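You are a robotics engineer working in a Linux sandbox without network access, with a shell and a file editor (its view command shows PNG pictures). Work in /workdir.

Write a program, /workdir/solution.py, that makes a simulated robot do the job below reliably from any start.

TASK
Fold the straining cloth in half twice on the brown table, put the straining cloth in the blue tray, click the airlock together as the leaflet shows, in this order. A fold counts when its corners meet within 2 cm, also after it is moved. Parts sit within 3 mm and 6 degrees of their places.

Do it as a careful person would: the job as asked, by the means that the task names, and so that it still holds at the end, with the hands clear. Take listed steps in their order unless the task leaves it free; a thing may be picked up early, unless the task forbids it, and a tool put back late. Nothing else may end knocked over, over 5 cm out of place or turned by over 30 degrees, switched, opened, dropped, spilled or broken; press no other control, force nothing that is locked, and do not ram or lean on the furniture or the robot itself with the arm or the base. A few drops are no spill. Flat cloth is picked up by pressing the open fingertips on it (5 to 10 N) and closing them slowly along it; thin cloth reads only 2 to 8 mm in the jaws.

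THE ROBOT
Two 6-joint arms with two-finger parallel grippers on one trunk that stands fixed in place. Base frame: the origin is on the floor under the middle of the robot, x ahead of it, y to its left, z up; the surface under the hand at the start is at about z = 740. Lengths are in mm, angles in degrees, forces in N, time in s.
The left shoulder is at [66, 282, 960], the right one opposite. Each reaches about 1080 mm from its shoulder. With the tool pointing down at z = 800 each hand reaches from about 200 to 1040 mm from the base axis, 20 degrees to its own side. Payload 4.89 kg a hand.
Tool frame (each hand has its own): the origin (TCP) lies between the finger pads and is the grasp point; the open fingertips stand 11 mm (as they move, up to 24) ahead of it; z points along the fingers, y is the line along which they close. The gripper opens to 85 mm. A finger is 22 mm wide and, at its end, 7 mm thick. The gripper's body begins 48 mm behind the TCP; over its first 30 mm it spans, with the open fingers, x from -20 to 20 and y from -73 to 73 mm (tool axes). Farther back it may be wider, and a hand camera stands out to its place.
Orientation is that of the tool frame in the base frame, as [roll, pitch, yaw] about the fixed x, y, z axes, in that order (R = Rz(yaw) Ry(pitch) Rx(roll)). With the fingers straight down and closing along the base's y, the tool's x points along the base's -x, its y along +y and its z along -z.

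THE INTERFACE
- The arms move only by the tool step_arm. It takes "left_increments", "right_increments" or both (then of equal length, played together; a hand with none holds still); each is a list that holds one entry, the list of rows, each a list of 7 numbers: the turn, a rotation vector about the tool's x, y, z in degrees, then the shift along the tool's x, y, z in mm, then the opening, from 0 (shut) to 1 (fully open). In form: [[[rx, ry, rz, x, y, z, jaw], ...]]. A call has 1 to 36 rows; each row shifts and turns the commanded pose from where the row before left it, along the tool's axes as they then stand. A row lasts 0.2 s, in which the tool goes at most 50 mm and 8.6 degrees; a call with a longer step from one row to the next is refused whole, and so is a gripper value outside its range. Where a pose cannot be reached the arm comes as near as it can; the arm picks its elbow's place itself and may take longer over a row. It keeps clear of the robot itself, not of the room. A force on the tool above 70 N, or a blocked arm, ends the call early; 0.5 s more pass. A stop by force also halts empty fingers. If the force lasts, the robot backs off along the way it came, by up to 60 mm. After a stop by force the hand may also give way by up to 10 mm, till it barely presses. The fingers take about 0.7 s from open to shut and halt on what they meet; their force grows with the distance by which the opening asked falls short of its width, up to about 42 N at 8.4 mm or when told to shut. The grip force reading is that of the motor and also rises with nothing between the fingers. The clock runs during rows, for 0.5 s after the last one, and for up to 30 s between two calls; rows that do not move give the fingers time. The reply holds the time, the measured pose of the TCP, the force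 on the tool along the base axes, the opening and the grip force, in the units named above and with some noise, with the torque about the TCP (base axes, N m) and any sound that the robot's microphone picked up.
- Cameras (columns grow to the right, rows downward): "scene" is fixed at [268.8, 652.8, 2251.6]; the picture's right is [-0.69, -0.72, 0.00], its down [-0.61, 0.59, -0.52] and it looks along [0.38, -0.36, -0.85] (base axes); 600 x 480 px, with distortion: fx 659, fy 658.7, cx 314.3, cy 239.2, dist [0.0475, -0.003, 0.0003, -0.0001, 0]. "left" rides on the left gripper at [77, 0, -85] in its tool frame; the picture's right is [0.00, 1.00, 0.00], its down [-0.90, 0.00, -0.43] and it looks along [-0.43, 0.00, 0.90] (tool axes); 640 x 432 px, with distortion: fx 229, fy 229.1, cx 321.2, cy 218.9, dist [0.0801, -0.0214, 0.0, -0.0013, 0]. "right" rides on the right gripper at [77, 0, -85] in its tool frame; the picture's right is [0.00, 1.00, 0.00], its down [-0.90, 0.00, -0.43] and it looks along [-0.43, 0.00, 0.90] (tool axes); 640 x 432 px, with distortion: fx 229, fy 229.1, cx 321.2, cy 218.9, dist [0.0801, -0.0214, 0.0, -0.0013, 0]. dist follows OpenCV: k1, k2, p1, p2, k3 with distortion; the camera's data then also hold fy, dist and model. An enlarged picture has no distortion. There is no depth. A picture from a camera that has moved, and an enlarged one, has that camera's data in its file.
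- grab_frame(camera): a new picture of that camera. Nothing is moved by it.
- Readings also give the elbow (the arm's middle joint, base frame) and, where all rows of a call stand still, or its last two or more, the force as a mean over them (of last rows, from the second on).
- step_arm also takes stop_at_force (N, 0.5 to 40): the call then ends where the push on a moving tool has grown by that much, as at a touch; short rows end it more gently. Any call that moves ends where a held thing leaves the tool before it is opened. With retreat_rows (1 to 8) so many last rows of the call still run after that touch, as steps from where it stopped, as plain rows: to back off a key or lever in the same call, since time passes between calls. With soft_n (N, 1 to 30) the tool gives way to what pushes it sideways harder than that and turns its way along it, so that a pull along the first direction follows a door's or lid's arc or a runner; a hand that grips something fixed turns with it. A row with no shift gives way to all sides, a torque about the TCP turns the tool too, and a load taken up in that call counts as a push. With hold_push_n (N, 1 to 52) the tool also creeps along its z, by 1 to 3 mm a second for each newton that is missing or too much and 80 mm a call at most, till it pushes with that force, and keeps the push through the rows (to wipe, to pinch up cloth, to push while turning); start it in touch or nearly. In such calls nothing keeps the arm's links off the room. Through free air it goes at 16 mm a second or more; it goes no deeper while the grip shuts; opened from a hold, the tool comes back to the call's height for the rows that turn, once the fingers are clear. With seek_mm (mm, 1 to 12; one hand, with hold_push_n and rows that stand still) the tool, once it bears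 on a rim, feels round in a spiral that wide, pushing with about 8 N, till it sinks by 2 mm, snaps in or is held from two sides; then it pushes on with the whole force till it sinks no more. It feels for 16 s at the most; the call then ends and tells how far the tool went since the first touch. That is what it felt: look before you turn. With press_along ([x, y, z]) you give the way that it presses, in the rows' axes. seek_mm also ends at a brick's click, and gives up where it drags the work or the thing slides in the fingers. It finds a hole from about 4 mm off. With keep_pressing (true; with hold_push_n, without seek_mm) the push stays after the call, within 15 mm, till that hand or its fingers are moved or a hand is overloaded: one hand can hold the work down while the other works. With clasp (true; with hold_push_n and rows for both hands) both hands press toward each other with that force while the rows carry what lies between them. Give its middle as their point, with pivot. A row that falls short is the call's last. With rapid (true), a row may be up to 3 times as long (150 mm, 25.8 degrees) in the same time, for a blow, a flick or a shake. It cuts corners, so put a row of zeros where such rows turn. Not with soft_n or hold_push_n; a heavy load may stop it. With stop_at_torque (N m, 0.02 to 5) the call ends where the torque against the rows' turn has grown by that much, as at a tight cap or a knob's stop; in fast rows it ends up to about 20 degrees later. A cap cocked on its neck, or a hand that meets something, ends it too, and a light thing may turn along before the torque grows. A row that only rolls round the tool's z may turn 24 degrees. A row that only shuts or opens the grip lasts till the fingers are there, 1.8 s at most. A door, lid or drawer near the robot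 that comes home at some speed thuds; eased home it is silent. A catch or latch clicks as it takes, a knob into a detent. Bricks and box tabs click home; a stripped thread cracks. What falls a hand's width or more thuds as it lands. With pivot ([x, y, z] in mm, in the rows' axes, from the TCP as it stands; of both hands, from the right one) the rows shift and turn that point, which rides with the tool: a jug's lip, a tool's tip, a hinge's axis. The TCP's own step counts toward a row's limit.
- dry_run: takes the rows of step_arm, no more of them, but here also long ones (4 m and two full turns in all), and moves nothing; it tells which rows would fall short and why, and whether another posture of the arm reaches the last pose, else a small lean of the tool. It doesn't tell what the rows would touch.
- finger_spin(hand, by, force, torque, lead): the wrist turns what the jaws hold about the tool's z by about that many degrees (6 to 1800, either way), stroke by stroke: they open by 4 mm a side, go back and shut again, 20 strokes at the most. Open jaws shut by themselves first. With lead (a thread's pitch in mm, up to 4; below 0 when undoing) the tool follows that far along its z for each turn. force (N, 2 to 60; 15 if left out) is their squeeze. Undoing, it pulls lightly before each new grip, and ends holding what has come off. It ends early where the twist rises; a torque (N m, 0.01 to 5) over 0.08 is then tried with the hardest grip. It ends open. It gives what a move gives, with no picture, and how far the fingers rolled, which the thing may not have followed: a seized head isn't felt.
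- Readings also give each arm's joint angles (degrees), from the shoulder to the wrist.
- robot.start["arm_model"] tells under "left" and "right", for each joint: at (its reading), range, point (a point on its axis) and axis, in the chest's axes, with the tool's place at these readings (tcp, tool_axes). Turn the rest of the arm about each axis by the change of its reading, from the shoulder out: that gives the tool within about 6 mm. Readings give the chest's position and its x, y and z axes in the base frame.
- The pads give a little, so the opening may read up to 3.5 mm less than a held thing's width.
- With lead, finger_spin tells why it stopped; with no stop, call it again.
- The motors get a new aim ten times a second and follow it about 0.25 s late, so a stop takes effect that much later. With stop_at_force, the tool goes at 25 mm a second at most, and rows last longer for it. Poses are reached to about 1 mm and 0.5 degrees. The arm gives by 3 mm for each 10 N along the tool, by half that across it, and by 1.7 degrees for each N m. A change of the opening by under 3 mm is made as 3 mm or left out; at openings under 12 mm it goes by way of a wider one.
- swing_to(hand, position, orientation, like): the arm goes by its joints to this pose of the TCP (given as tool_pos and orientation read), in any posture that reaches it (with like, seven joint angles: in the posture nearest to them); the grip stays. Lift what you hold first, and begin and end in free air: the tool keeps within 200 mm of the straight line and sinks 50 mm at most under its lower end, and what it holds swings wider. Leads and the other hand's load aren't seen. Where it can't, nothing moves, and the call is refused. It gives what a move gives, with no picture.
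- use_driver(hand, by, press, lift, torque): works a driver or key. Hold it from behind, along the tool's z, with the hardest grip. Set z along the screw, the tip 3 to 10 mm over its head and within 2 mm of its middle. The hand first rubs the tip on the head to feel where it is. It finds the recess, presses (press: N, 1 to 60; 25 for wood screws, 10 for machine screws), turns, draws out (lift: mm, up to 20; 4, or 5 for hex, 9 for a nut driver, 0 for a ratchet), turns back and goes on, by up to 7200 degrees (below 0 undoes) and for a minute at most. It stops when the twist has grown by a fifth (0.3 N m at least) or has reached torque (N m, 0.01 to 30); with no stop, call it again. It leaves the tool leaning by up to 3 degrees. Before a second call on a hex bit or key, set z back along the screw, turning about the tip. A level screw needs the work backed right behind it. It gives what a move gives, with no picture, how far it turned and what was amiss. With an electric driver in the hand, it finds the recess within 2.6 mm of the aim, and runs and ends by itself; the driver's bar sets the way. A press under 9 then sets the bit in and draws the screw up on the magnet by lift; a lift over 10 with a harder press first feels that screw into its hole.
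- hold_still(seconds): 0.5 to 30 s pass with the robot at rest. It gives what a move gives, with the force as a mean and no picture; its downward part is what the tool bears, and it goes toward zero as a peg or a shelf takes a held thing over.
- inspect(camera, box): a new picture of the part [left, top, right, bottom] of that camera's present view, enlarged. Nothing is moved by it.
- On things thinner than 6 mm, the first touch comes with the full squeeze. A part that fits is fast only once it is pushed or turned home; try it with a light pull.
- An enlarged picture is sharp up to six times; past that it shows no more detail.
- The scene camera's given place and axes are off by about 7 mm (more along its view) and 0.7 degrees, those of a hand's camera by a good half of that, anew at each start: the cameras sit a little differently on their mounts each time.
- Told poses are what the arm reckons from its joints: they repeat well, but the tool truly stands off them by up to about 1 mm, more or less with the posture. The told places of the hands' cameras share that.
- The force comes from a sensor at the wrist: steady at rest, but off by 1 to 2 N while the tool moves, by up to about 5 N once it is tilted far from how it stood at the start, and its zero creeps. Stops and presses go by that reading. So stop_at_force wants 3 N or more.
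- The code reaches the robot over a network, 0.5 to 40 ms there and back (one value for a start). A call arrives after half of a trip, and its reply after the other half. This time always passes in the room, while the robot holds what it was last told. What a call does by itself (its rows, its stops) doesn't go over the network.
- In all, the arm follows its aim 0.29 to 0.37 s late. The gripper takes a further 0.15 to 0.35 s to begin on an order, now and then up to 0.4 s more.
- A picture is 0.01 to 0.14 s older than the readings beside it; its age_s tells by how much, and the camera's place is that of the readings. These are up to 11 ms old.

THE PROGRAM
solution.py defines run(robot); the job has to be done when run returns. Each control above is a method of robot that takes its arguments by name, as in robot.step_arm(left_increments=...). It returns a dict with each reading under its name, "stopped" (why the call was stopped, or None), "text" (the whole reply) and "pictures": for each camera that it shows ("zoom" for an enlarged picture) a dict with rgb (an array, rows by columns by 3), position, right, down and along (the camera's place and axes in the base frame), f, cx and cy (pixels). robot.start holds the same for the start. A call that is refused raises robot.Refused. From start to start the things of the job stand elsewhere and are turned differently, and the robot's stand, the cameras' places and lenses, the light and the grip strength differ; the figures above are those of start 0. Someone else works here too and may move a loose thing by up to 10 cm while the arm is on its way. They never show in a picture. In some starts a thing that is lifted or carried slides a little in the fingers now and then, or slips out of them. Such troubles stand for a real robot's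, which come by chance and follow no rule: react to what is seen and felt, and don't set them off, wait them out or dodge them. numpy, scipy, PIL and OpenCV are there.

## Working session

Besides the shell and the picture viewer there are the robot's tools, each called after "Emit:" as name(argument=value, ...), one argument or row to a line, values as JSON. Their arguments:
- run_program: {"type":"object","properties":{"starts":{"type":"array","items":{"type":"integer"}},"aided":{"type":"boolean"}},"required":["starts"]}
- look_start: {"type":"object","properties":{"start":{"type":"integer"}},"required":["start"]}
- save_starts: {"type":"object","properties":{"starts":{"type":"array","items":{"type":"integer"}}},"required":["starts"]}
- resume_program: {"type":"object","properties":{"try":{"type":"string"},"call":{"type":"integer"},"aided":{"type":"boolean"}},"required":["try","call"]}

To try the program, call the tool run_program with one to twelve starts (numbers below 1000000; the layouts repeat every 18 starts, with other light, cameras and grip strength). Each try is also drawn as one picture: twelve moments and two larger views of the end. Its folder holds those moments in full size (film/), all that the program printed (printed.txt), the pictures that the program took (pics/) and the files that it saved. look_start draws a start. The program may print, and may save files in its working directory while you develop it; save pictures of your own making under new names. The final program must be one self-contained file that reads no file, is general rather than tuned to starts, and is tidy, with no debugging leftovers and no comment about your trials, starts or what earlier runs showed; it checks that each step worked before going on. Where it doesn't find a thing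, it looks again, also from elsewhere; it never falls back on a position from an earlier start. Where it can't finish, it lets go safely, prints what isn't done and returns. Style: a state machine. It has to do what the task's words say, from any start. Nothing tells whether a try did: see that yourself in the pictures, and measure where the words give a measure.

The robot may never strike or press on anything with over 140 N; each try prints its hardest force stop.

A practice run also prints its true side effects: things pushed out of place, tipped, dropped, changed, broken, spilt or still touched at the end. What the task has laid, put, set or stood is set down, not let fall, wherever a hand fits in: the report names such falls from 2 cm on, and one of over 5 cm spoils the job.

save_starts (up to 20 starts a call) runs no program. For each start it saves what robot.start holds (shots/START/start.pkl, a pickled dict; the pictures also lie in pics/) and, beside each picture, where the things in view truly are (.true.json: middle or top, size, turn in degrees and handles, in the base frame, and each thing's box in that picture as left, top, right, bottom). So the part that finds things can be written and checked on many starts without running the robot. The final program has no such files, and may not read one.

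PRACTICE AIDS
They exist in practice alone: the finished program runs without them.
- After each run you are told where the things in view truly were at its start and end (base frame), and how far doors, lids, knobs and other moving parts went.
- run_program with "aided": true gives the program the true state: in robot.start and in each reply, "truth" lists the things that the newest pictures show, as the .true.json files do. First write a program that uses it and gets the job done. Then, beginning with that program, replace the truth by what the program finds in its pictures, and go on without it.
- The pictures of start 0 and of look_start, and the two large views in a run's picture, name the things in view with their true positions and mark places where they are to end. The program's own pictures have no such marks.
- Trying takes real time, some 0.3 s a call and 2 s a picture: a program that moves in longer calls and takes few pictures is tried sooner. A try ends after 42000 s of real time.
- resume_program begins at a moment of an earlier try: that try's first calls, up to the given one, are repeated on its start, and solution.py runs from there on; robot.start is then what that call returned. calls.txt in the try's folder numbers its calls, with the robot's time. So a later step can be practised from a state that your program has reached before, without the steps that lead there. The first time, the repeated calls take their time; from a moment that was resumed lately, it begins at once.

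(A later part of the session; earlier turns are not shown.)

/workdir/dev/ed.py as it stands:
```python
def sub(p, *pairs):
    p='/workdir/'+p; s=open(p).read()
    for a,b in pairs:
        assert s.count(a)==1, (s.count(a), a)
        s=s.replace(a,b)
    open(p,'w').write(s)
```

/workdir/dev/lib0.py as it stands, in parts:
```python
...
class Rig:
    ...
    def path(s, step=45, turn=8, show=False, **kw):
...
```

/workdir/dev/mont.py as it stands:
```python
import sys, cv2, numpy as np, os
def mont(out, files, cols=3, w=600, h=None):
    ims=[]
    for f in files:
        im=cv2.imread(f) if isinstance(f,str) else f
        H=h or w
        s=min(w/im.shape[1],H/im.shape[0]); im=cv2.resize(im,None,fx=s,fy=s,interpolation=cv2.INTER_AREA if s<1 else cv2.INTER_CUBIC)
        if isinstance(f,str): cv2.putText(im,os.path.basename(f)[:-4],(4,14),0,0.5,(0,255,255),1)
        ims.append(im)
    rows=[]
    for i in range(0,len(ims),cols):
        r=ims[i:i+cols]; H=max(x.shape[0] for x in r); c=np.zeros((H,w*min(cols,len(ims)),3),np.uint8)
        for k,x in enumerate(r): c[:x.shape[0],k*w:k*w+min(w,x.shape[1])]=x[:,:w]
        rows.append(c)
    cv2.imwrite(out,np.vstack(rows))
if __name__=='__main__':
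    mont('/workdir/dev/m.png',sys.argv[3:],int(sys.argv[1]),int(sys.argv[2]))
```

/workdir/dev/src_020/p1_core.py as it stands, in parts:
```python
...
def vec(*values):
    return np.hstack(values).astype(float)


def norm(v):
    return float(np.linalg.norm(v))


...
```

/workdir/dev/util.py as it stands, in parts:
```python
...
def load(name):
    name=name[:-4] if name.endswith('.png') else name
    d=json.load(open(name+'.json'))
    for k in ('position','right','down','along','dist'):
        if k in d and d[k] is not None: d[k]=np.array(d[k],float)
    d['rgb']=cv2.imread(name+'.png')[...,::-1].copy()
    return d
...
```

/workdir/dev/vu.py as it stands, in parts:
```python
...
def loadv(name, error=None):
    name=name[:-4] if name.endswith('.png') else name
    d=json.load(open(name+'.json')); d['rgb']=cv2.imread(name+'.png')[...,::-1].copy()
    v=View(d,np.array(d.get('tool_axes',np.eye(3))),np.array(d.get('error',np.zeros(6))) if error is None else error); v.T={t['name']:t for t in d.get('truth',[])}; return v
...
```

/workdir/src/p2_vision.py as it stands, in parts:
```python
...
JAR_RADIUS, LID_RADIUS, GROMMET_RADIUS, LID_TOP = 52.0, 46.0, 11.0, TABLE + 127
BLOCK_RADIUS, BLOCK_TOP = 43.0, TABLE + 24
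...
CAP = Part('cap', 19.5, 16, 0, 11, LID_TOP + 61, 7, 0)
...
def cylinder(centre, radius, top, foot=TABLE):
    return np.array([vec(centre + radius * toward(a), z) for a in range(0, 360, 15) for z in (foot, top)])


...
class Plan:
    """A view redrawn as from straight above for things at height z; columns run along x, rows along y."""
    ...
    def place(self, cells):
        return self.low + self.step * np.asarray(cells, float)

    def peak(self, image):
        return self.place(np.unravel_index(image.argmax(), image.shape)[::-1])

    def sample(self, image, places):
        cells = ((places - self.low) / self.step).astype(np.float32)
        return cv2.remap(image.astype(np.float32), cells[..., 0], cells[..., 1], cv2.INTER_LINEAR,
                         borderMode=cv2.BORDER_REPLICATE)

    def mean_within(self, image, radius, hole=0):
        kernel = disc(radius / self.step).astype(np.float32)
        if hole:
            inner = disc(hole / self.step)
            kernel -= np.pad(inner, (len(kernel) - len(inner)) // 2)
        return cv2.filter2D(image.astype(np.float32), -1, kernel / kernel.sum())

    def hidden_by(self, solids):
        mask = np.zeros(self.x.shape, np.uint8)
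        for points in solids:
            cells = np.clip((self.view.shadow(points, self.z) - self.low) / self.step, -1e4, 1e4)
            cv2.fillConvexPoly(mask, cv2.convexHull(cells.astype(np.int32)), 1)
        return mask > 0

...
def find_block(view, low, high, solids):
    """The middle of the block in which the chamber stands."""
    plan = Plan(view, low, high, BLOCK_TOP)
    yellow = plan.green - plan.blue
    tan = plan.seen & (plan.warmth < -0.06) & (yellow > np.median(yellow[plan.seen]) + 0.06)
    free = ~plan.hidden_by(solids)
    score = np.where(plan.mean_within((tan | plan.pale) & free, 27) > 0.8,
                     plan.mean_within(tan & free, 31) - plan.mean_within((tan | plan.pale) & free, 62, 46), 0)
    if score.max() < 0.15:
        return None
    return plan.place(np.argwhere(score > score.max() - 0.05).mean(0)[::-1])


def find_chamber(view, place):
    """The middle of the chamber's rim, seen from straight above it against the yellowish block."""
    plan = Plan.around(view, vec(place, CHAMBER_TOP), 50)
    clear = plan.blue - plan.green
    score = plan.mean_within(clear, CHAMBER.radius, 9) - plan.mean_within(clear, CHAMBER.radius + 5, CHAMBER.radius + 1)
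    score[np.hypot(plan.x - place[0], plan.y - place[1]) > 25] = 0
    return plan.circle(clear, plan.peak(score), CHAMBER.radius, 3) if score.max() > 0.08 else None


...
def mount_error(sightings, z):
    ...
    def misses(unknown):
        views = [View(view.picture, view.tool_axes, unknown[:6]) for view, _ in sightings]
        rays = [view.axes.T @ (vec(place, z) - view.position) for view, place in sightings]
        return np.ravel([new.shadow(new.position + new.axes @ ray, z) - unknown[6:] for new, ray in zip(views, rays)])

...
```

```bash
cd /workdir && cat dev/t_block.py && cat dev/wrap.py && cat dev/m_full.py && cat dev/m_drop.py && cat dev/vu.py && cat build.sh
```

```text
import sys; sys.path.insert(0,'/workdir/dev')
from vu import *
out=[]
for run in [r for p in sys.argv[1:] for r in sorted(glob.glob('/workdir/runs/'+p))]:
    fs=[f for f in sorted(glob.glob(run+'/0*_survey_l.png')) if np.ptp(json.load(open(f[:-4]+'.json'))['region'],axis=0)[0]>500][1:]
    v=loadv(fs[0]); low,high=map(np.array,v.picture['region']); j=vec(*v.T['starter jar']['centre'][:2]); b=vec(*v.T['airlock chamber']['centre'][:2])
    S=[cylinder(j,JAR_RADIUS+5,LID_TOP+2),cylinder(j,CAP.radius+5,CAP.seated+2)]
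    r=find_block(v,low,high,S); out.append(f"{run[-3:]}:{None if r is None else (r-b).round().astype(int).tolist()}")
    if r is None or norm(r-b)>12:
        plan = Plan(v, low, high, BLOCK_TOP); yellow = plan.green - plan.blue
        tan = plan.seen & (plan.warmth < -0.06) & (yellow > np.median(yellow[plan.seen]) + 0.06); free = ~plan.hidden_by(S)
        score = np.where(plan.mean_within((tan | plan.pale) & free, 27) > 0.8, plan.mean_within(tan & free, 31) - plan.mean_within((tan | plan.pale) & free, 62, 46), 0)
        n,lab=cv2.connectedComponents(np.uint8(score>0.1)); print(run[-3:],b,[(plan.peak(score*(lab==k)).tolist(),round(float(score[lab==k].max()),2)) for k in range(1,n)])
print(*out)


# ======================= development wrapper
import json, os, time, traceback
LOG = open('log.txt', 'w'); T0 = time.time(); TRUE = {}; SHOTS = [0]; STATE = ['init']; JOB = []
def log(*a): print(*a, file=LOG, flush=True)
def r1(v): return np.round(np.asarray(v, float), 1).tolist()
def corners_true():
    c = TRUE.get('straining cloth'); return np.array(c['own_corners'], float) if c and 'own_corners' in c else None
def gaps():
    k = corners_true()
    if k is None: return None
    D = np.linalg.norm(k[:, None] - k[None], axis=2); return np.round(np.sort(D[np.triu_indices(4, 1)])).astype(int).tolist()
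LAST = {}
def status(arms):
    out = f"t{arms.reading['time_s']:.0f}"
    for h in HANDS:
        p = arms.pose(h); now = vec(p.tip, arms.width(h))
        if h not in LAST or norm(now - LAST[h]) > 1.8 or norm(arms.force(h)) > 4:
            out += f" {h[0]}({p.tip[0]:.0f},{p.tip[1]:.0f},{p.tip[2]:.1f}) w{arms.width(h)}" + (f" F{np.round(arms.force(h)).astype(int).tolist()}" if norm(arms.force(h)) > 4 else ''); LAST[h] = now
    return out
_look = Camera.look
def look(self, low, high, z):
    v = _look(self, low, high, z); SHOTS[0] += 1; name = f'{SHOTS[0]:03d}_{STATE[0]}_{self.hand[0]}'
    TRUE.update({t['name']: t for t in self.arms.reading.get('truth', [])})
    cv2.imwrite(name + '.png', v.rgb[..., ::-1])
    json.dump({**{k: np.asarray(x).tolist() for k, x in v.picture.items() if k != 'rgb'}, 'tool_axes': v.tool_axes.tolist(), 'error': self.error.tolist(), 'region': [r1(low), r1(high)], 'truth': list(TRUE.values())}, open(name + '.json', 'w'))
    log('   shot', name[:3]); return v
Camera.look = look
_note = Arms.note
CALLS = [0]
def note(self, reply):
    out = _note(self, reply); CALLS[0] += 1
    extra = [l[:150] for l in reply['text'].splitlines() if any(k in l for k in ('heard', 'out of reach', 'would meet', 'first touch', 'stopped')) and 'as much as was asked' not in l]
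    if extra: log('      !', *extra)
    return out
Arms.note = note
def traced(owner, name, after=None):
    fn = getattr(owner, name)
    def wrapped(self, *a, **kw):
        out = fn(self, *a, **kw)
        log(f'  {name}', after(self, out, *a) if after else '', status(self.arms if hasattr(self, 'arms') else self)); return out
    wrapped.__name__ = name; setattr(owner, name, wrapped)
NAMES = {'jar': 'starter jar', 'block': 'airlock chamber', 'chamber': 'airlock chamber', 'bell': 'airlock bell', 'cap': 'airlock cap'}
def off(name, p):
    t = TRUE.get(NAMES[name]); return f'{name} {r1(p)}' + (f" off {r1(p - vec(*t['centre'][:2]))}" if t else '')
traced(Bench, 'locate', lambda s, out, h, name, *a: off(name, out))
traced(Bench, 'calibrate', lambda s, out, h, *a: np.round(s.camera[h].error, 2).tolist())
traced(Bench, 'locate_tray', lambda s, out: f"{r1(out[0])} {out[1]:.1f} true {[(t.get('centre'), t.get('yaw')) for n, t in TRUE.items() if 'tray' in n]}")
def seen(s, o):
    k = corners_true(); b = bounding_box(o.points)
    return (f"cover {o.cover:.2f} box {r1(b[0])} a{b[1]:.0f} {b[2]:.0f}x{b[3]:.0f} line {s.line:.0f}\n      true {None if k is None else k.astype(int).tolist()} gaps {gaps()}\n      edges "
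            + '; '.join(f"{np.round(e.left).astype(int).tolist()}{np.round(e.right).astype(int).tolist()} L{e.length:.0f} m{e.merit:.0f}{' clean' * bool(e.clean)}" for e in o.edges()[:4]) + '\n     ')
traced(ClothWork, 'see', seen)
traced(ClothWork, 'see_corners', lambda s, out, *a: f"{r1(out)} L{norm(out[0]-out[1]):.0f} true {None if corners_true() is None else corners_true().astype(int).tolist()}")
for n in ('pinch', 'hang', 'pull_taut', 'slide', 'take_overhang', 'lay_end', 'draw_on'): traced(ClothWork, n)
_fs = filled_share
def filled_share(*a):
    v = _fs(*a); log(f'  filled {v:.2f}'); return v
traced(Bench, 'locate_edge', lambda s, out: out)
_me = mount_error
def mount_error(*a):
    e, d = _me(*a); log(f'  disagreement {d:.2f}'); return e, d
def peek(arms, tag, cams=('left', 'right'), box=(170, 60, 470, 300), scene=None):
    for c in cams:
        if c == 'scene':
            S = arms.robot.start['pictures']['scene']; v = View(S, np.eye(3), np.zeros(6)); m = v.pixels(scene); r = 75
            b = [int(x) for x in (*np.clip(m - r, 0, (440, 320)), *np.clip(m + r, 160, (600, 480)))]
        else: b = list(box)
        rep = arms.note(arms.robot.inspect(camera=c, box=b)); TRUE.update({t['name']: t for t in rep.get('truth', [])})
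        cv2.imwrite(f'p{SHOTS[0]:03d}_{STATE[0]}_{tag}_{c[0]}.png', np.asarray(rep['pictures']['zoom']['rgb'])[..., ::-1])
    k = corners_true(); log(f'  peek {tag}', None if k is None else k.round().astype(int).tolist(), gaps())
def around(owner, name, before=None, after=None):
    fn = getattr(owner, name)
    def wrapped(self, *a, **kw):
        if before: before(self, *a)
        out = fn(self, *a, **kw)
        if after: after(self, *a)
        return out
    wrapped.__name__ = name; setattr(owner, name, wrapped)
for n in ('take', 'set_down', 'draw_out', 'tip_over'): traced(PartWork, n)
traced(PartWork, 'locate', lambda s, out, h, part: f"{part.name} lie {r1(out.place)} tilt {out.tilt} to {wrap(out.pointing):.0f} true {[TRUE.get(NAMES[part.name], {}).get(k) for k in ('centre', 'tilt')]}")
traced(PartWork, 'plan_grip', lambda s, p, *a: p and f"yaw {p.yaw:.0f} lean {norm(p.lean):.0f} jaw {p.jaw}")
traced(Arms, 'grip', lambda s, out, h, *w: f'{list(h)} {w[-1]:.0f}'); traced(Arms, 'press', lambda s, out, h, f, *a: f); traced(Arms, 'touch', lambda s, out, *a: out); traced(Arms, 'can_move', lambda s, out, *a: out)
STATES = [n for n in 'survey shift_tray park_parts assess_cloth spread_by_pinch spread_by_front first_fold turn_strip second_fold put_in_tray check_tray empty_tray fetch_tray pull_in return_tray hand_over stand_up take_part seat_part press_part finish'.split() if hasattr(Job, n)] + list(globals().get('MORE_STATES', []))
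TRACE = []
def stated(name):
    fn = getattr(Job, name)
    def wrapped(self):
        STATE[0] = name; JOB[:] = [self]; log(f'== {name} c{CALLS[0]} rt{time.time()-T0:.0f}', status(self.arms))
        if name in ('spread_by_pinch', 'spread_by_front', 'first_fold'): TRACE.append({'spread_by_pinch': 'P', 'spread_by_front': 'E', 'first_fold': 'F'}[name] + f'{self.outline.cover:.2f}')
        if name in ('turn_strip', 'second_fold') and gaps(): TRACE.append(f'{name[:4]}{gaps()[:2]}')
        if name in ('put_in_tray', 'return_tray') and gaps() and not any(t.startswith(name[:4]) for t in TRACE): TRACE.append(f'{name[:4]}[{gaps()[-1]}]')
        jump = detour(self, name)
        if jump is not False: return jump
        try: return fn(self)
        except Exception as e: log('  TROUBLE', repr(e), status(self.arms)); raise
    wrapped.__name__ = name; setattr(Job, name, wrapped)
for n in STATES: stated(n)
_run = run
def run(robot):
    try: _run(robot)
    except Exception:
        log(traceback.format_exc()); print('CRASH', traceback.format_exc()[-400:])
    log('TRACE', *TRACE); print(*TRACE, f'rt={time.time()-T0:.0f}')
START = int(os.getcwd().split('start')[-1].split('_')[0])
def detour(job, name):
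    if name.startswith('spread') and sum(t[0] in 'PEF' for t in TRACE) > 9: raise ValueError("too many rounds")
    return False
folding = lambda: STATE[0] in ('first_fold', 'second_fold', 'put_in_tray')
around(ClothWork, 'take_overhang', after=lambda s, *a: peek(s.arms, 'taken'))
around(ClothWork, 'release', before=lambda s, *a: folding() and peek(s.arms, 'laid'))
START = int(os.getcwd().split('start')[-1].split('_')[0])
DONE = set()
CASES = {0: ('flip', 'bell', 2), 1: ('flip', 'cap', 2), 2: ('flip', 'cap', 1), 3: ('seat_part', 'chamber', 0.5), 4: ('seat_part', 'chamber', 1.0), 5: ('seat_part', 'chamber', 0.15),
         6: ('park_parts', 'bell', 0.2), 7: ('seat_part', 'bell', 1.0), 8: ('seat_part', 'cap', 0.7), 9: ('park_parts', 'cap', 0.5), 10: ('hand_over', 'bell', 0.4), 11: ('seat_part', 'cap', 1.0)}
CASE = CASES[START % 12]
def drop(parts, goal, share):
    arms = parts.arms; hand, part, taken = parts.grasp; DONE.add('drop'); TRACE.append(f'DROP{CASE}')
    p = arms.pose(hand); p = p.blend(goal.but(jaw=None), share); p = in_reach(hand, p.but(lean=p.lean + 33 * toward(bearing(hand, p.tip) + 75 * (-1) ** (START // 2))))
    arms.go(hand, p, step=30); arms.grip([hand], taken.jaw + 14); arms.grip([hand], *[taken.jaw - 5.5] * 8)
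    raise Trouble('dropped')
_bring = PartWork.bring
def bring(self, *poses):
    if 'drop' not in DONE and self.grasp[1].part.name == CASE[1] and (STATE[0] == CASE[0] or STATE[0] == 'hand_over' and CASE[0] == 'park_parts'): drop(self, poses[0].moved(0, 0, 40), CASE[2])
    return _bring(self, *poses)
PartWork.bring = bring
_fl = find_lie
def find_lie(*a):
    lie = _fl(*a)
    return lie._replace(pointing=lie.pointing + 180) if lie and lie.tilt == 90 and START % 12 == 5 and 'upended' not in DONE else lie
_pl = PartWork.locate
def locate(self, hand, part):
    lie = _pl(self, hand, part)
    if lie.tilt and (not TRACE or TRACE[-1] != f'{part.name}{lie.tilt}'): TRACE.append(f'{part.name}{lie.tilt}')
    return lie
PartWork.locate = locate
def detour(job, name):
    if name == 'assess_cloth':
        o = job.cloth.see(); arms = job.arms; e = job.cloth.edge
        job.cloth.pinch({'right': Pose(vec(o.pinch_spot(centroid(o.points), toward(90), 40), 0), 0, jaw=40).standing(TABLE + 6)})
        p = arms.pose('right'); arms.go('right', p.at_height(TABLE + 300), Pose((e + 128, -488, TABLE + 300)), step=30); arms.grip(['right'], *[0] * 12)
        arms.go('right', Pose((e + 128, -488, TABLE + 50)), step=15); arms.grip(['right'], 50); arms.go('right', Pose((e + 128, -488, TABLE + 150)))
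        job.slide_tray(vec(e + 128, job.cloth.line - 209), 0)
        return job.hand_over
    if name == 'take_part' and CASE[:2] == ('flip', job.loose[0].name) and 'drop' not in DONE:
        DONE.add('drop'); TRACE.append(f'FLIP{CASE}'); part = job.loose[0]
        job.parts.move('left', part, job.open_spots()[2]); lie = job.parts.locate('left', part)._replace(tilt=180)
        for _ in range(CASE[2]): lie = job.parts.tip_over(lie)
    if name == 'seat_part' and START % 12 == 5 and 'drop' in DONE and 'upended' not in DONE and job.parts.holding():
        DONE.add('upended'); taken = job.parts.grasp[2]
        job.parts.bring(taken.but(lean=30 * toward(taken.yaw)).at_height(TABLE + 24)); return job.take_part
    if name == 'seat_part' and 'drop' not in DONE and CASE[:2] == (name, job.loose[0].name):
        arms = job.arms; arms.go('left', in_reach('left', arms.pose('left').at_height(TRAVEL + 18)))
        with suppress(Trouble): drop(job.parts, job.bench.camera['left'].hover(vec(job.bench.place['jar'], LID_TOP), 215), CASE[2])
    return False
import sys, json, glob, os; sys.path.insert(0,'/workdir/dev')
from mont import mont
for part in ('p1_core','p2_vision'):
    f=f'/workdir/src/{part}.py'
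    if os.path.exists(f): exec(compile(open(f).read(),f,'exec'))
def loadv(name, error=None):
    name=name[:-4] if name.endswith('.png') else name
    d=json.load(open(name+'.json')); d['rgb']=cv2.imread(name+'.png')[...,::-1].copy()
    v=View(d,np.array(d.get('tool_axes',np.eye(3))),np.array(d.get('error',np.zeros(6))) if error is None else error); v.T={t['name']:t for t in d.get('truth',[])}; return v
def truth(run):
    T={}
    for f in sorted(glob.glob(run+'/*.json')):
        T.update({t['name']:t for t in json.load(open(f)).get('truth',[])})
    return T
def heat(a,lo,hi): return cv2.applyColorMap(np.uint8(np.clip((a-lo)/(hi-lo),0,1)*255),cv2.COLORMAP_TURBO)
def up(im): return np.ascontiguousarray(np.swapaxes(im,0,1)[::-1,::-1])
#!/bin/sh
cd /workdir
if [ -n "$1" ]; then cat src/p1_core.py src/p2_vision.py src/p3_job.py dev/wrap.py dev/m_$1.py > solution.py; else cat src/p1_core.py src/p2_vision.py src/p3_job.py > solution.py; fi
python3 -m py_compile solution.py && wc -l solution.py
```

```bash
cd /workdir && grep -n -i -E "nothing bears|seat_part|take_part" runs/022_start356/log.txt | head -40; ls runs/022_start356 | head -100 | tr '\n' ' '
```

```text
205:== take_part c268 rt3393 t492
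217:== seat_part c284 rt3447 t513
235:== take_part c301 rt3558 t542 l(903,183,951.8) w23.1
246:== seat_part c312 rt3597 t556
257:== take_part c326 rt3679 t580 l(902,183,955.6) w0.0
268:== seat_part c337 rt3734 t599
272:  TROUBLE Trouble('nothing bears the cap') t609
273:== seat_part c342 rt3775 t609
277:  TROUBLE Trouble('nothing bears the cap') t619
278:== seat_part c347 rt3816 t619
282:  TROUBLE Trouble('nothing bears the cap') t629
283:== seat_part c352 rt3859 t629
287:  TROUBLE Trouble('nothing bears the cap') t639
288:== seat_part c357 rt3900 t639
292:  TROUBLE Trouble('nothing bears the cap') t648
293:== seat_part c362 rt3942 t648
297:  TROUBLE Trouble('nothing bears the cap') t658
298:== seat_part c367 rt3986 t658
302:  TROUBLE Trouble('nothing bears the cap') t668
303:== seat_part c372 rt4027 t668
307:  TROUBLE Trouble('nothing bears the cap') t678
001_survey_l.json 001_survey_l.png 002_survey_l.json 002_survey_l.png 003_survey_l.json 003_survey_l.png 004_survey_l.json 004_survey_l.png 005_survey_l.json 005_survey_l.png 006_survey_l.json 006_survey_l.png 007_survey_l.json 007_survey_l.png 008_survey_l.json 008_survey_l.png 009_survey_r.json 009_survey_r.png 010_survey_r.json 010_survey_r.png 011_survey_r.json 011_survey_r.png 012_survey_r.json 012_survey_r.png 013_survey_r.json 013_survey_r.png 014_survey_r.json 014_survey_r.png 015_survey_r.json 015_survey_r.png 016_survey_r.json 016_survey_r.png 017_shift_tray_r.json 017_shift_tray_r.png 018_shift_tray_r.json 018_shift_tray_r.png 019_park_parts_r.json 019_park_parts_r.png 020_park_parts_r.json 020_park_parts_r.png 021_park_parts_r.json 021_park_parts_r.png 022_park_parts_r.json 022_park_parts_r.png 023_assess_cloth_r.json 023_assess_cloth_r.png 024_assess_cloth_r.json 024_assess_cloth_r.png 025_assess_cloth_r.json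 025_assess_cloth_r.png 026_first_fold_l.json 026_first_fold_l.png 027_first_fold_r.json 027_first_fold_r.png 028_first_fold_r.json 028_first_fold_r.png 029_assess_cloth_r.json 029_assess_cloth_r.png 030_assess_cloth_r.json 030_assess_cloth_r.png 031_second_fold_l.json 031_second_fold_l.png 032_second_fold_r.json 032_second_fold_r.png 033_assess_cloth_r.json 033_assess_cloth_r.png 034_fetch_tray_r.json 034_fetch_tray_r.png 035_fetch_tray_r.json 035_fetch_tray_r.png 036_assess_cloth_r.json 036_assess_cloth_r.png 037_put_in_tray_r.json 037_put_in_tray_r.png 038_check_tray_r.json 038_check_tray_r.png 039_check_tray_r.json 039_check_tray_r.png 040_hand_over_r.json 040_hand_over_r.png 041_hand_over_r.json 041_hand_over_r.png 042_hand_over_r.json 042_hand_over_r.png 043_hand_over_r.json 043_hand_over_r.png 044_hand_over_r.json 044_hand_over_r.png 045_hand_over_r.json 045_hand_over_r.png 046_hand_over_r.json 046_hand_over_r.png 047_hand_over_r.json 047_hand_over_r.png 048_return_tray_r.json 048_return_tray_r.png 049_return_tray_r.json 049_return_tray_r.png 050_take_part_l.json 050_take_part_l.png 
```

```bash
cd /workdir && sed -n 246,280p runs/022_start356/log.txt; ls runs/022_start356 | tail -32 | tr '\n' ' '; grep -c . runs/022_start356/calls.txt; sed -n 325,345p runs/022_start356/calls.txt | cut -c1-200
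```

```text
== seat_part c312 rt3597 t556
   shot 058
  locate jar [903.3, 182.5] off [0.3, 0.5] t561 l(872,111,973.5) w20.0
  touch True t568 l(903,182,921.0) w20.0
  grip ['left'] 36 t569 l(903,182,921.0) w36.0
== press_part c319 rt3644 t570 l(903,182,965.8) w36.0
  grip ['left'] 0 t572 l(902,182,951.7) w0.0
  touch True t575 l(903,182,922.4) w0.0
  grip ['left'] 0 t577 l(903,182,922.3) w0.0 F[0, 0, 12]
  press 12 t577 l(903,182,922.3) w0.0 F[0, 0, 12]
  touch True t579
== take_part c326 rt3679 t580 l(902,183,955.6) w0.0
   shot 059
  locate cap [833.8, -2.1] off [-0.2, 0.9] t586 l(793,61,941.1) w0.0
   shot 060
  locate cap lie [833.8, -2.1] tilt 0 to -125 true [[834.0, -3.0, 748.0], 0] t587
  plan_grip yaw -29 lean 2 jaw 39.0 t587
   shot 061
  filled 1.00
  touch False t595 l(834,-3,743.3) w61.6
  grip ['left'] 34 t597 l(834,-3,743.3) w39.3
  take  t599 l(834,-2,784.4) w39.3
== seat_part c337 rt3734 t599
   shot 062
  locate jar [903.0, 182.5] off [-0.0, 0.5] t604 l(872,110,972.9) w38.4
  touch False t609 l(904,182,910.4) w38.4
  TROUBLE Trouble('nothing bears the cap') t609
== seat_part c342 rt3775 t609
   shot 063
  locate jar [903.2, 182.5] off [0.2, 0.5] t614 l(872,111,973.0) w38.4
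  touch False t619 l(903,182,910.3) w38.4
  TROUBLE Trouble('nothing bears the cap') t619
== seat_part c347 rt3816 t619
   shot 064
  locate jar [903.1, 182.5] off [0.1, 0.5] t623 l(873,111,972.6) w38.4
064_seat_part_l.png 065_seat_part_l.json 065_seat_part_l.png 066_seat_part_l.json 066_seat_part_l.png 067_seat_part_l.json 067_seat_part_l.png 068_seat_part_l.json 068_seat_part_l.png 069_seat_part_l.json 069_seat_part_l.png 070_return_tray_r.json 070_return_tray_r.png calls.txt film film.png log.txt p025_first_fold_taken_l.png p025_first_fold_taken_r.png p027_first_fold_laid_l.png p027_first_fold_laid_r.png p030_second_fold_taken_l.png p030_second_fold_taken_r.png p032_second_fold_laid_l.png p032_second_fold_laid_r.png p037_put_in_tray_laid_l.png p037_put_in_tray_laid_r.png p037_put_in_tray_taken_l.png p037_put_in_tray_taken_r.png pics printed.txt solution.py 393
325 577.2 s step_arm
326 578.0 s step_arm
327 579.3 s step_arm
328 580.1 s step_arm
329 584.8 s step_arm
330 585.8 s hold_still
331 585.8 s inspect
332 586.8 s hold_still
333 586.8 s inspect
334 592.6 s step_arm
335 593.6 s hold_still
336 593.6 s inspect
337 595.3 s step_arm
338 597.3 s step_arm
339 599.0 s step_arm
340 602.6 s step_arm
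341 603.6 s hold_still
342 603.6 s inspect
343 607.0 s step_arm
344 609.1 s step_arm
345 612.5 s step_arm
```

```bash
cd /workdir && cat > dev/t_where.py <<'E'
import sys; sys.path.insert(0,'/workdir/dev')
from vu import *
seen={}
for run in sorted(glob.glob('/workdir/runs/0[12]*_start*')):
    s=int(run.split('start')[1].split('_')[0]); f=sorted(glob.glob(run+'/00*_survey_l.json'))
    if not f: continue
    T={t['name']:t for t in json.load(open(f[0]))['truth']}
    if 'starter jar' in T and 'airlock chamber' in T: seen.setdefault(s%18,[]).append((np.round(T['starter jar']['centre'][:2]).astype(int).tolist(),np.round(T['airlock chamber']['centre'][:2]).astype(int).tolist()))
for k in sorted(seen): print(k,seen[k][0], seen[k][-1])
E
python3 dev/t_where.py
```

```text
0 ([919, 266], [798, 217]) ([919, 266], [798, 217])
1 ([867, 297], [809, 147]) ([867, 297], [809, 147])
2 ([935, 277], [742, 295]) ([935, 277], [742, 295])
3 ([934, 195], [663, 226]) ([934, 195], [663, 226])
4 ([933, 280], [729, 138]) ([933, 280], [729, 138])
5 ([856, 265], [713, 221]) ([856, 265], [713, 221])
6 ([872, 275], [741, 232]) ([872, 275], [741, 232])
7 ([855, 267], [704, 136]) ([855, 267], [704, 136])
8 ([892, 163], [689, 148]) ([892, 163], [689, 148])
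9 ([731, 147], [759, 258]) ([731, 147], [759, 258])
10 ([947, 258], [781, 160]) ([947, 258], [781, 160])
11 ([902, 295], [730, 199]) ([902, 295], [730, 199])
12 ([868, 297], [732, 254]) ([868, 297], [732, 254])
13 ([899, 303], [671, 156]) ([899, 303], [671, 156])
14 ([903, 182], [745, 277]) ([903, 182], [745, 277])
15 ([900, 303], [723, 222]) ([900, 303], [723, 222])
16 ([946, 267], [694, 209]) ([946, 267], [694, 209])
17 ([882, 235], [663, 174]) ([882, 235], [663, 174])
```

```bash
cd /workdir && ls runs/022_start356/pics | tail -5; python3 - <<'E'
import json
for n in ('061_take_part_l','062_seat_part_l','063_seat_part_l'):
    d=json.load(open(f'/workdir/runs/022_start356/{n}.json'))
    print(n,[(t['name'],t.get('centre'),t.get('tilt')) for t in d['truth'] if 'cap' in t['name']])
E
python3 dev/mont.py 3 500 runs/022_start356/061_take_part_l.png runs/022_start356/062_seat_part_l.png runs/022_start356/063_seat_part_l.png
```

```text
419_zoom.png
424_zoom.json
424_zoom.png
438_zoom.json
438_zoom.png
061_take_part_l [('airlock cap', [834.0, -3.0, 748.0], 0)]
062_seat_part_l [('airlock cap', [870.0, 110.0, 986.0], 4)]
063_seat_part_l [('airlock cap', [871.0, 111.0, 992.0], 4)]
```

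View /workdir/dev/m.png

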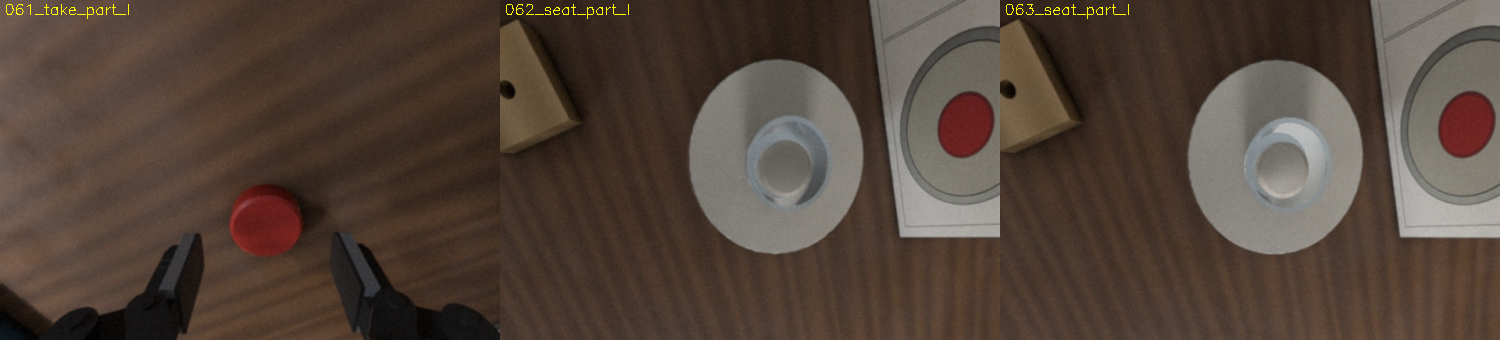

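```bash
cd /workdir && cat > dev/t_slide.py <<'E'
import sys; sys.path.insert(0,'/workdir/dev')
from vu import *
import re
for run in [r for p in sys.argv[1:] for r in sorted(glob.glob('/workdir/runs/'+p))]:
    out=[]
    for f in sorted(glob.glob(run+'/*_seat_part_l.json')):
        d=json.load(open(f)); A=np.array(d['tool_axes']); tip=np.array(d['position'])-A@np.array([77,0,-109.])
        best=min((t for t in d['truth'] if t['name'].startswith('airlock') and 'leaflet' not in t['name']),key=lambda t:norm(np.array(t['centre'])-tip),default=None)
        if best is None or norm(np.array(best['centre'])-tip)>45: out.append('-'); continue
        rel=A.T@(np.array(best['centre'])-tip)
        out.append(f"{best['name'][8:11]}{np.round(rel).astype(int).tolist()}t{best.get('tilt')}".replace(' ',''))
    if out: print(run[-12:],*out[:6])
E
python3 dev/t_slide.py '018_*' '019_*' '020_*' '022_*'
```

```text
019_start306 cha[1,-1,-1]t8 cha[1,-1,-1]t6 cha[2,-1,0]t5 bel[0,0,5]t7 cap[0,-1,-5]t5
019_start307 cha[0,1,0]t5 bel[-1,1,7]t5 cap[-1,1,-6]t5
019_start308 cha[3,0,0]t8 bel[3,0,7]t8 cap[2,0,-5]t9
019_start309 cha[1,-1,2]t7
019_start310 cha[2,0,2]t9 bel[1,0,7]t9 cap[2,0,-3]t9
019_start312 cha[4,-1,0]t5 bel[2,0,7]t5 cap[2,-1,-5]t6
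019_start313 cha[0,1,0]t2 bel[0,1,6]t2 cap[0,1,-6]t2
019_start314 cha[-1,0,0]t10 bel[-2,0,6]t10 cap[-1,0,-6]t10
019_start315 cha[0,-1,-1]t0 bel[1,-1,5]t0 cap[2,0,-6]t0
019_start316 cha[3,0,1]t5
019_start317 cha[0,0,0]t7 bel[1,0,6]t8 cap[2,0,-6]t8
020_start325 cha[2,0,-1]t5 bel[3,0,6]t5 cap[3,1,-5]t5
020_start327 - - - - - -
020_start328 cha[2,1,0]t8 bel[2,1,8]t9 cap[3,1,-5]t9
020_start329 cha[2,1,-1]t5 bel[1,1,6]t5
020_start330 cha[-2,-1,-2]t5 bel[-2,-1,5]t5 cap[-1,-1,-5]t5
020_start331 cha[2,0,-1]t2 bel[1,0,6]t3 cap[2,0,-6]t3
020_start332 - - - - - -
020_start333 cha[2,0,1]t4
020_start334 cha[2,1,1]t5 bel[2,1,8]t4 cap[0,1,-4]t6
020_start335 - - - - - -
022_start348 cha[0,1,0]t0 bel[-1,1,6]t0 cap[-1,1,-5]t0
022_start349 cha[3,0,-1]t0 bel[3,0,5]t0 cap[2,0,-6]t0
022_start351 cha[1,1,0]t4 bel[0,1,6]t0 cap[0,1,-6]t1
022_start352 cha[2,-1,0]t9 bel[3,0,9]t9 cap[2,0,-5]t10
022_start353 cha[2,0,0]t1 bel[1,0,6]t1 cap[1,0,-5]t0
022_start354 cha[-1,0,0]t0 bel[-2,1,5]t0 cap[0,0,-4]t0
022_start355 cha[1,0,0]t1 bel[1,0,6]t0 cap[1,-1,-5]t0
022_start356 cha[-1,0,0]t3 bel[0,0,6]t3 cap[-1,0,-14]t4 cap[-1,0,-20]t4 cap[-1,0,-19]t3 cap[-1,0,-20]t3
022_start357 cha[2,1,-1]t0 bel[1,0,6]t0 cap[2,0,-5]t0
022_start358 cha[3,0,0]t8 bel[4,0,7]t9 cap[2,-1,-5]t8
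022_start359 cha[1,0,0]t0
```

```bash
cd /workdir && ./build.sh && python3 dev/t_block.py '022_*' && python3 dev/mont.py 2 800 runs/022_start350/001_survey_l.png runs/022_start355/001_survey_l.png; grep -h -A3 "== seat_part" runs/022_start34[89]/log.txt runs/022_start35[1-3]/log.txt | grep touch
```

```text
1549 solution.py
350 [689. 148.] [([691.0, 155.0], 0.39), ([601.0, 569.0], 0.41)]
352 [781. 160.] [([774.0, 159.0], 0.45), ([602.0, 568.0], 0.43)]
354 [732. 254.] [([726.0, 251.0], 0.41), ([599.0, 569.0], 0.4)]
355 [671. 156.] [([674.0, 161.0], 0.49), ([603.0, 569.0], 0.47)]
356 [745. 277.] [([740.0, 272.0], 0.46), ([603.0, 569.0], 0.44)]
357 [723. 222.] [([724.0, 219.0], 0.45), ([604.0, 569.0], 0.43)]
348:[-2, 0] 349:[-2, 9] 350:[-42, 204] 351:[-6, -5] 352:[-29, 53] 353:[-2, 0] 354:[-16, 22] 355:[-13, 90] 356:[-30, 46] 357:[-43, 123] 358:[1, 0] 359:[1, 2]
  touch True t547 l(872,275,887.7) w33.2
  touch True t589 l(871,276,920.7) w20.9
  touch True t631 l(871,275,923.2) w40.0
  touch True t579 l(855,265,901.0) w32.8
  touch True t624 l(854,265,920.0) w20.8
  touch True t666 l(854,266,917.7) w38.5
  touch True t550 l(731,146,888.7) w34.1
  touch True t589 l(730,146,920.7) w20.0
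  touch True t630 l(730,146,918.1) w39.2
  touch True t606 l(950,257,888.0) w33.5
  touch True t843 l(950,257,921.7) w20.1
  touch True t885 l(950,258,923.4) w39.7
  touch True t522 l(902,295,887.8) w33.6
  touch True t560 l(902,294,920.4) w20.9
  touch True t602 l(902,294,923.8) w39.1
```

View /workdir/dev/m.png

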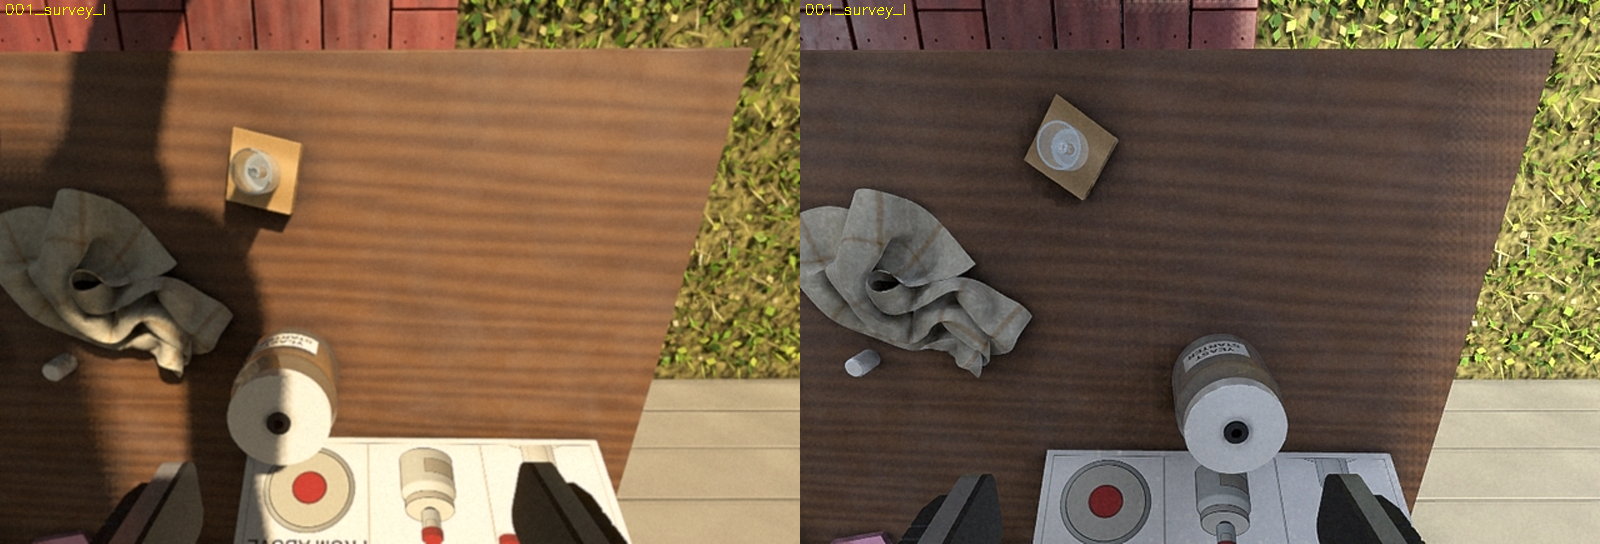

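```bash
cd /workdir && cp -r src dev/src_022 && python3 - <<'E'
import sys; sys.path.insert(0,'dev')
from ed import sub
sub('src/p2_vision.py',
("""    tan = plan.seen & (plan.warmth < -0.06) & (yellow > np.median(yellow[plan.seen]) + 0.06)
""","""    tan = plan.seen & (plan.warmth < -0.06) & (plan.warmth > -0.42) & (yellow > np.median(yellow[plan.seen]) + 0.06)
"""),
("""    return plan.place(np.argwhere(score > score.max() - 0.05).mean(0)[::-1])
""","""    near = plan.distance(plan.peak(score)) < BLOCK_RADIUS
    return plan.place(np.argwhere(near & (score > score.max() - 0.05)).mean(0)[::-1])
"""),
("""    def sample(self, image, places):
""","""    def distance(self, place):
        return np.hypot(self.x - place[0], self.y - place[1])

    def sample(self, image, places):
"""),
("""    score[np.hypot(plan.x - place[0], plan.y - place[1]) > 25] = 0
""","""    score[plan.distance(place) > 25] = 0
"""))
E
cat dev/ed.py; cat > dev/t_block.py <<'E'
import sys; sys.path.insert(0,'/workdir/dev')
from vu import *
out=[]
for run in [r for p in sys.argv[1:] for r in sorted(glob.glob('/workdir/runs/'+p))]:
    fs=[f for f in sorted(glob.glob(run+'/0*_survey_l.png')) if np.ptp(json.load(open(f[:-4]+'.json'))['region'],axis=0)[0]>400]
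    if len(fs)<2: continue
    v=loadv(fs[1]); low,high=map(np.array,v.picture['region']); j=vec(*v.T['starter jar']['centre'][:2]); b=vec(*v.T['airlock chamber']['centre'][:2])
    S=[cylinder(j,JAR_RADIUS+5,LID_TOP+2),cylinder(j,CAP.radius+5,CAP.seated+2)]
    r=find_block(v,low,high,S)
    plan = Plan(v, low, high, BLOCK_TOP); yellow = plan.green - plan.blue
    tan = plan.seen & (plan.warmth < -0.06) & (plan.warmth > -0.42) & (yellow > np.median(yellow[plan.seen]) + 0.06); free = ~plan.hidden_by(S)
    score = np.where(plan.mean_within((tan | plan.pale) & free, 27) > 0.8, plan.mean_within(tan & free, 31) - plan.mean_within((tan | plan.pale) & free, 62, 46), 0)
    far=plan.distance(b)>60
    out.append(f"{run[-3:]}:{None if r is None else (r-b).round().astype(int).tolist()} {score[~far].max():.2f}/{score[far].max():.2f}")
print(*out,sep=' | ')
E
python3 dev/t_block.py '022_*' '021_*' '020_*' '019_*' '018_*' '017_*'
```

```text
def sub(p, *pairs):
    p='/workdir/'+p; s=open(p).read()
    for a,b in pairs:
        assert s.count(a)==1, (s.count(a), a)
        s=s.replace(a,b)
    open(p,'w').write(s)
348:[-2, 0] 0.50/0.13 | 349:[-2, 9] 0.49/0.08 | 350:[3, 4] 0.39/0.07 | 351:[-6, -5] 0.47/0.00 | 352:[-7, 2] 0.45/0.07 | 353:[-2, 0] 0.49/0.05 | 354:[-6, -3] 0.41/0.11 | 355:[2, 5] 0.49/0.06 | 356:[-6, -6] 0.46/0.10 | 357:[0, -3] 0.45/0.09 | 358:[1, 0] 0.51/0.15 | 359:[1, 2] 0.50/0.06 | 336:[-4, -2] 0.47/0.00 | 337:[2, 5] 0.43/0.00 | 338:[-2, -3] 0.47/0.00 | 339:[-2, 0] 0.47/0.00 | 340:[-3, 2] 0.49/0.00 | 341:[-1, 5] 0.44/0.00 | 342:[-8, -1] 0.50/0.00 | 343:[-7, 7] 0.50/0.00 | 344:[-4, -5] 0.47/0.00 | 345:[2, 1] 0.51/0.00 | 346:[-2, 6] 0.49/0.00 | 347:[0, -2] 0.48/0.00 | 324:[-9, 0] 0.51/0.00 | 325:[-6, 4] 0.46/0.00 | 326:[-4, -8] 0.49/0.00 | 327:[0, -2] 0.51/0.00 | 328:[-1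, 5] 0.50/0.00 | 329:[1, -1] 0.52/0.00 | 330:[-2, 0] 0.51/0.00 | 331:[0, 9] 0.45/0.00 | 332:[0, 6] 0.48/0.00 | 333:[-2, -2] 0.49/0.00 | 334:[-7, 1] 0.49/0.00 | 335:[0, 0] 0.49/0.00 | 306:[-8, 2] 0.51/0.00 | 307:[-8, 4] 0.47/0.00 | 308:[-4, -6] 0.48/0.00 | 309:[1, 0] 0.51/0.00 | 310:[-1, 5] 0.47/0.00 | 311:[0, 0] 0.51/0.00 | 312:[-1, 0] 0.48/0.00 | 313:[-2, 6] 0.49/0.00 | 314:[1, 6] 0.51/0.00 | 315:[-2, -1] 0.52/0.00 | 316:[-7, 2] 0.49/0.00 | 317:[0, 1] 0.48/0.00
```

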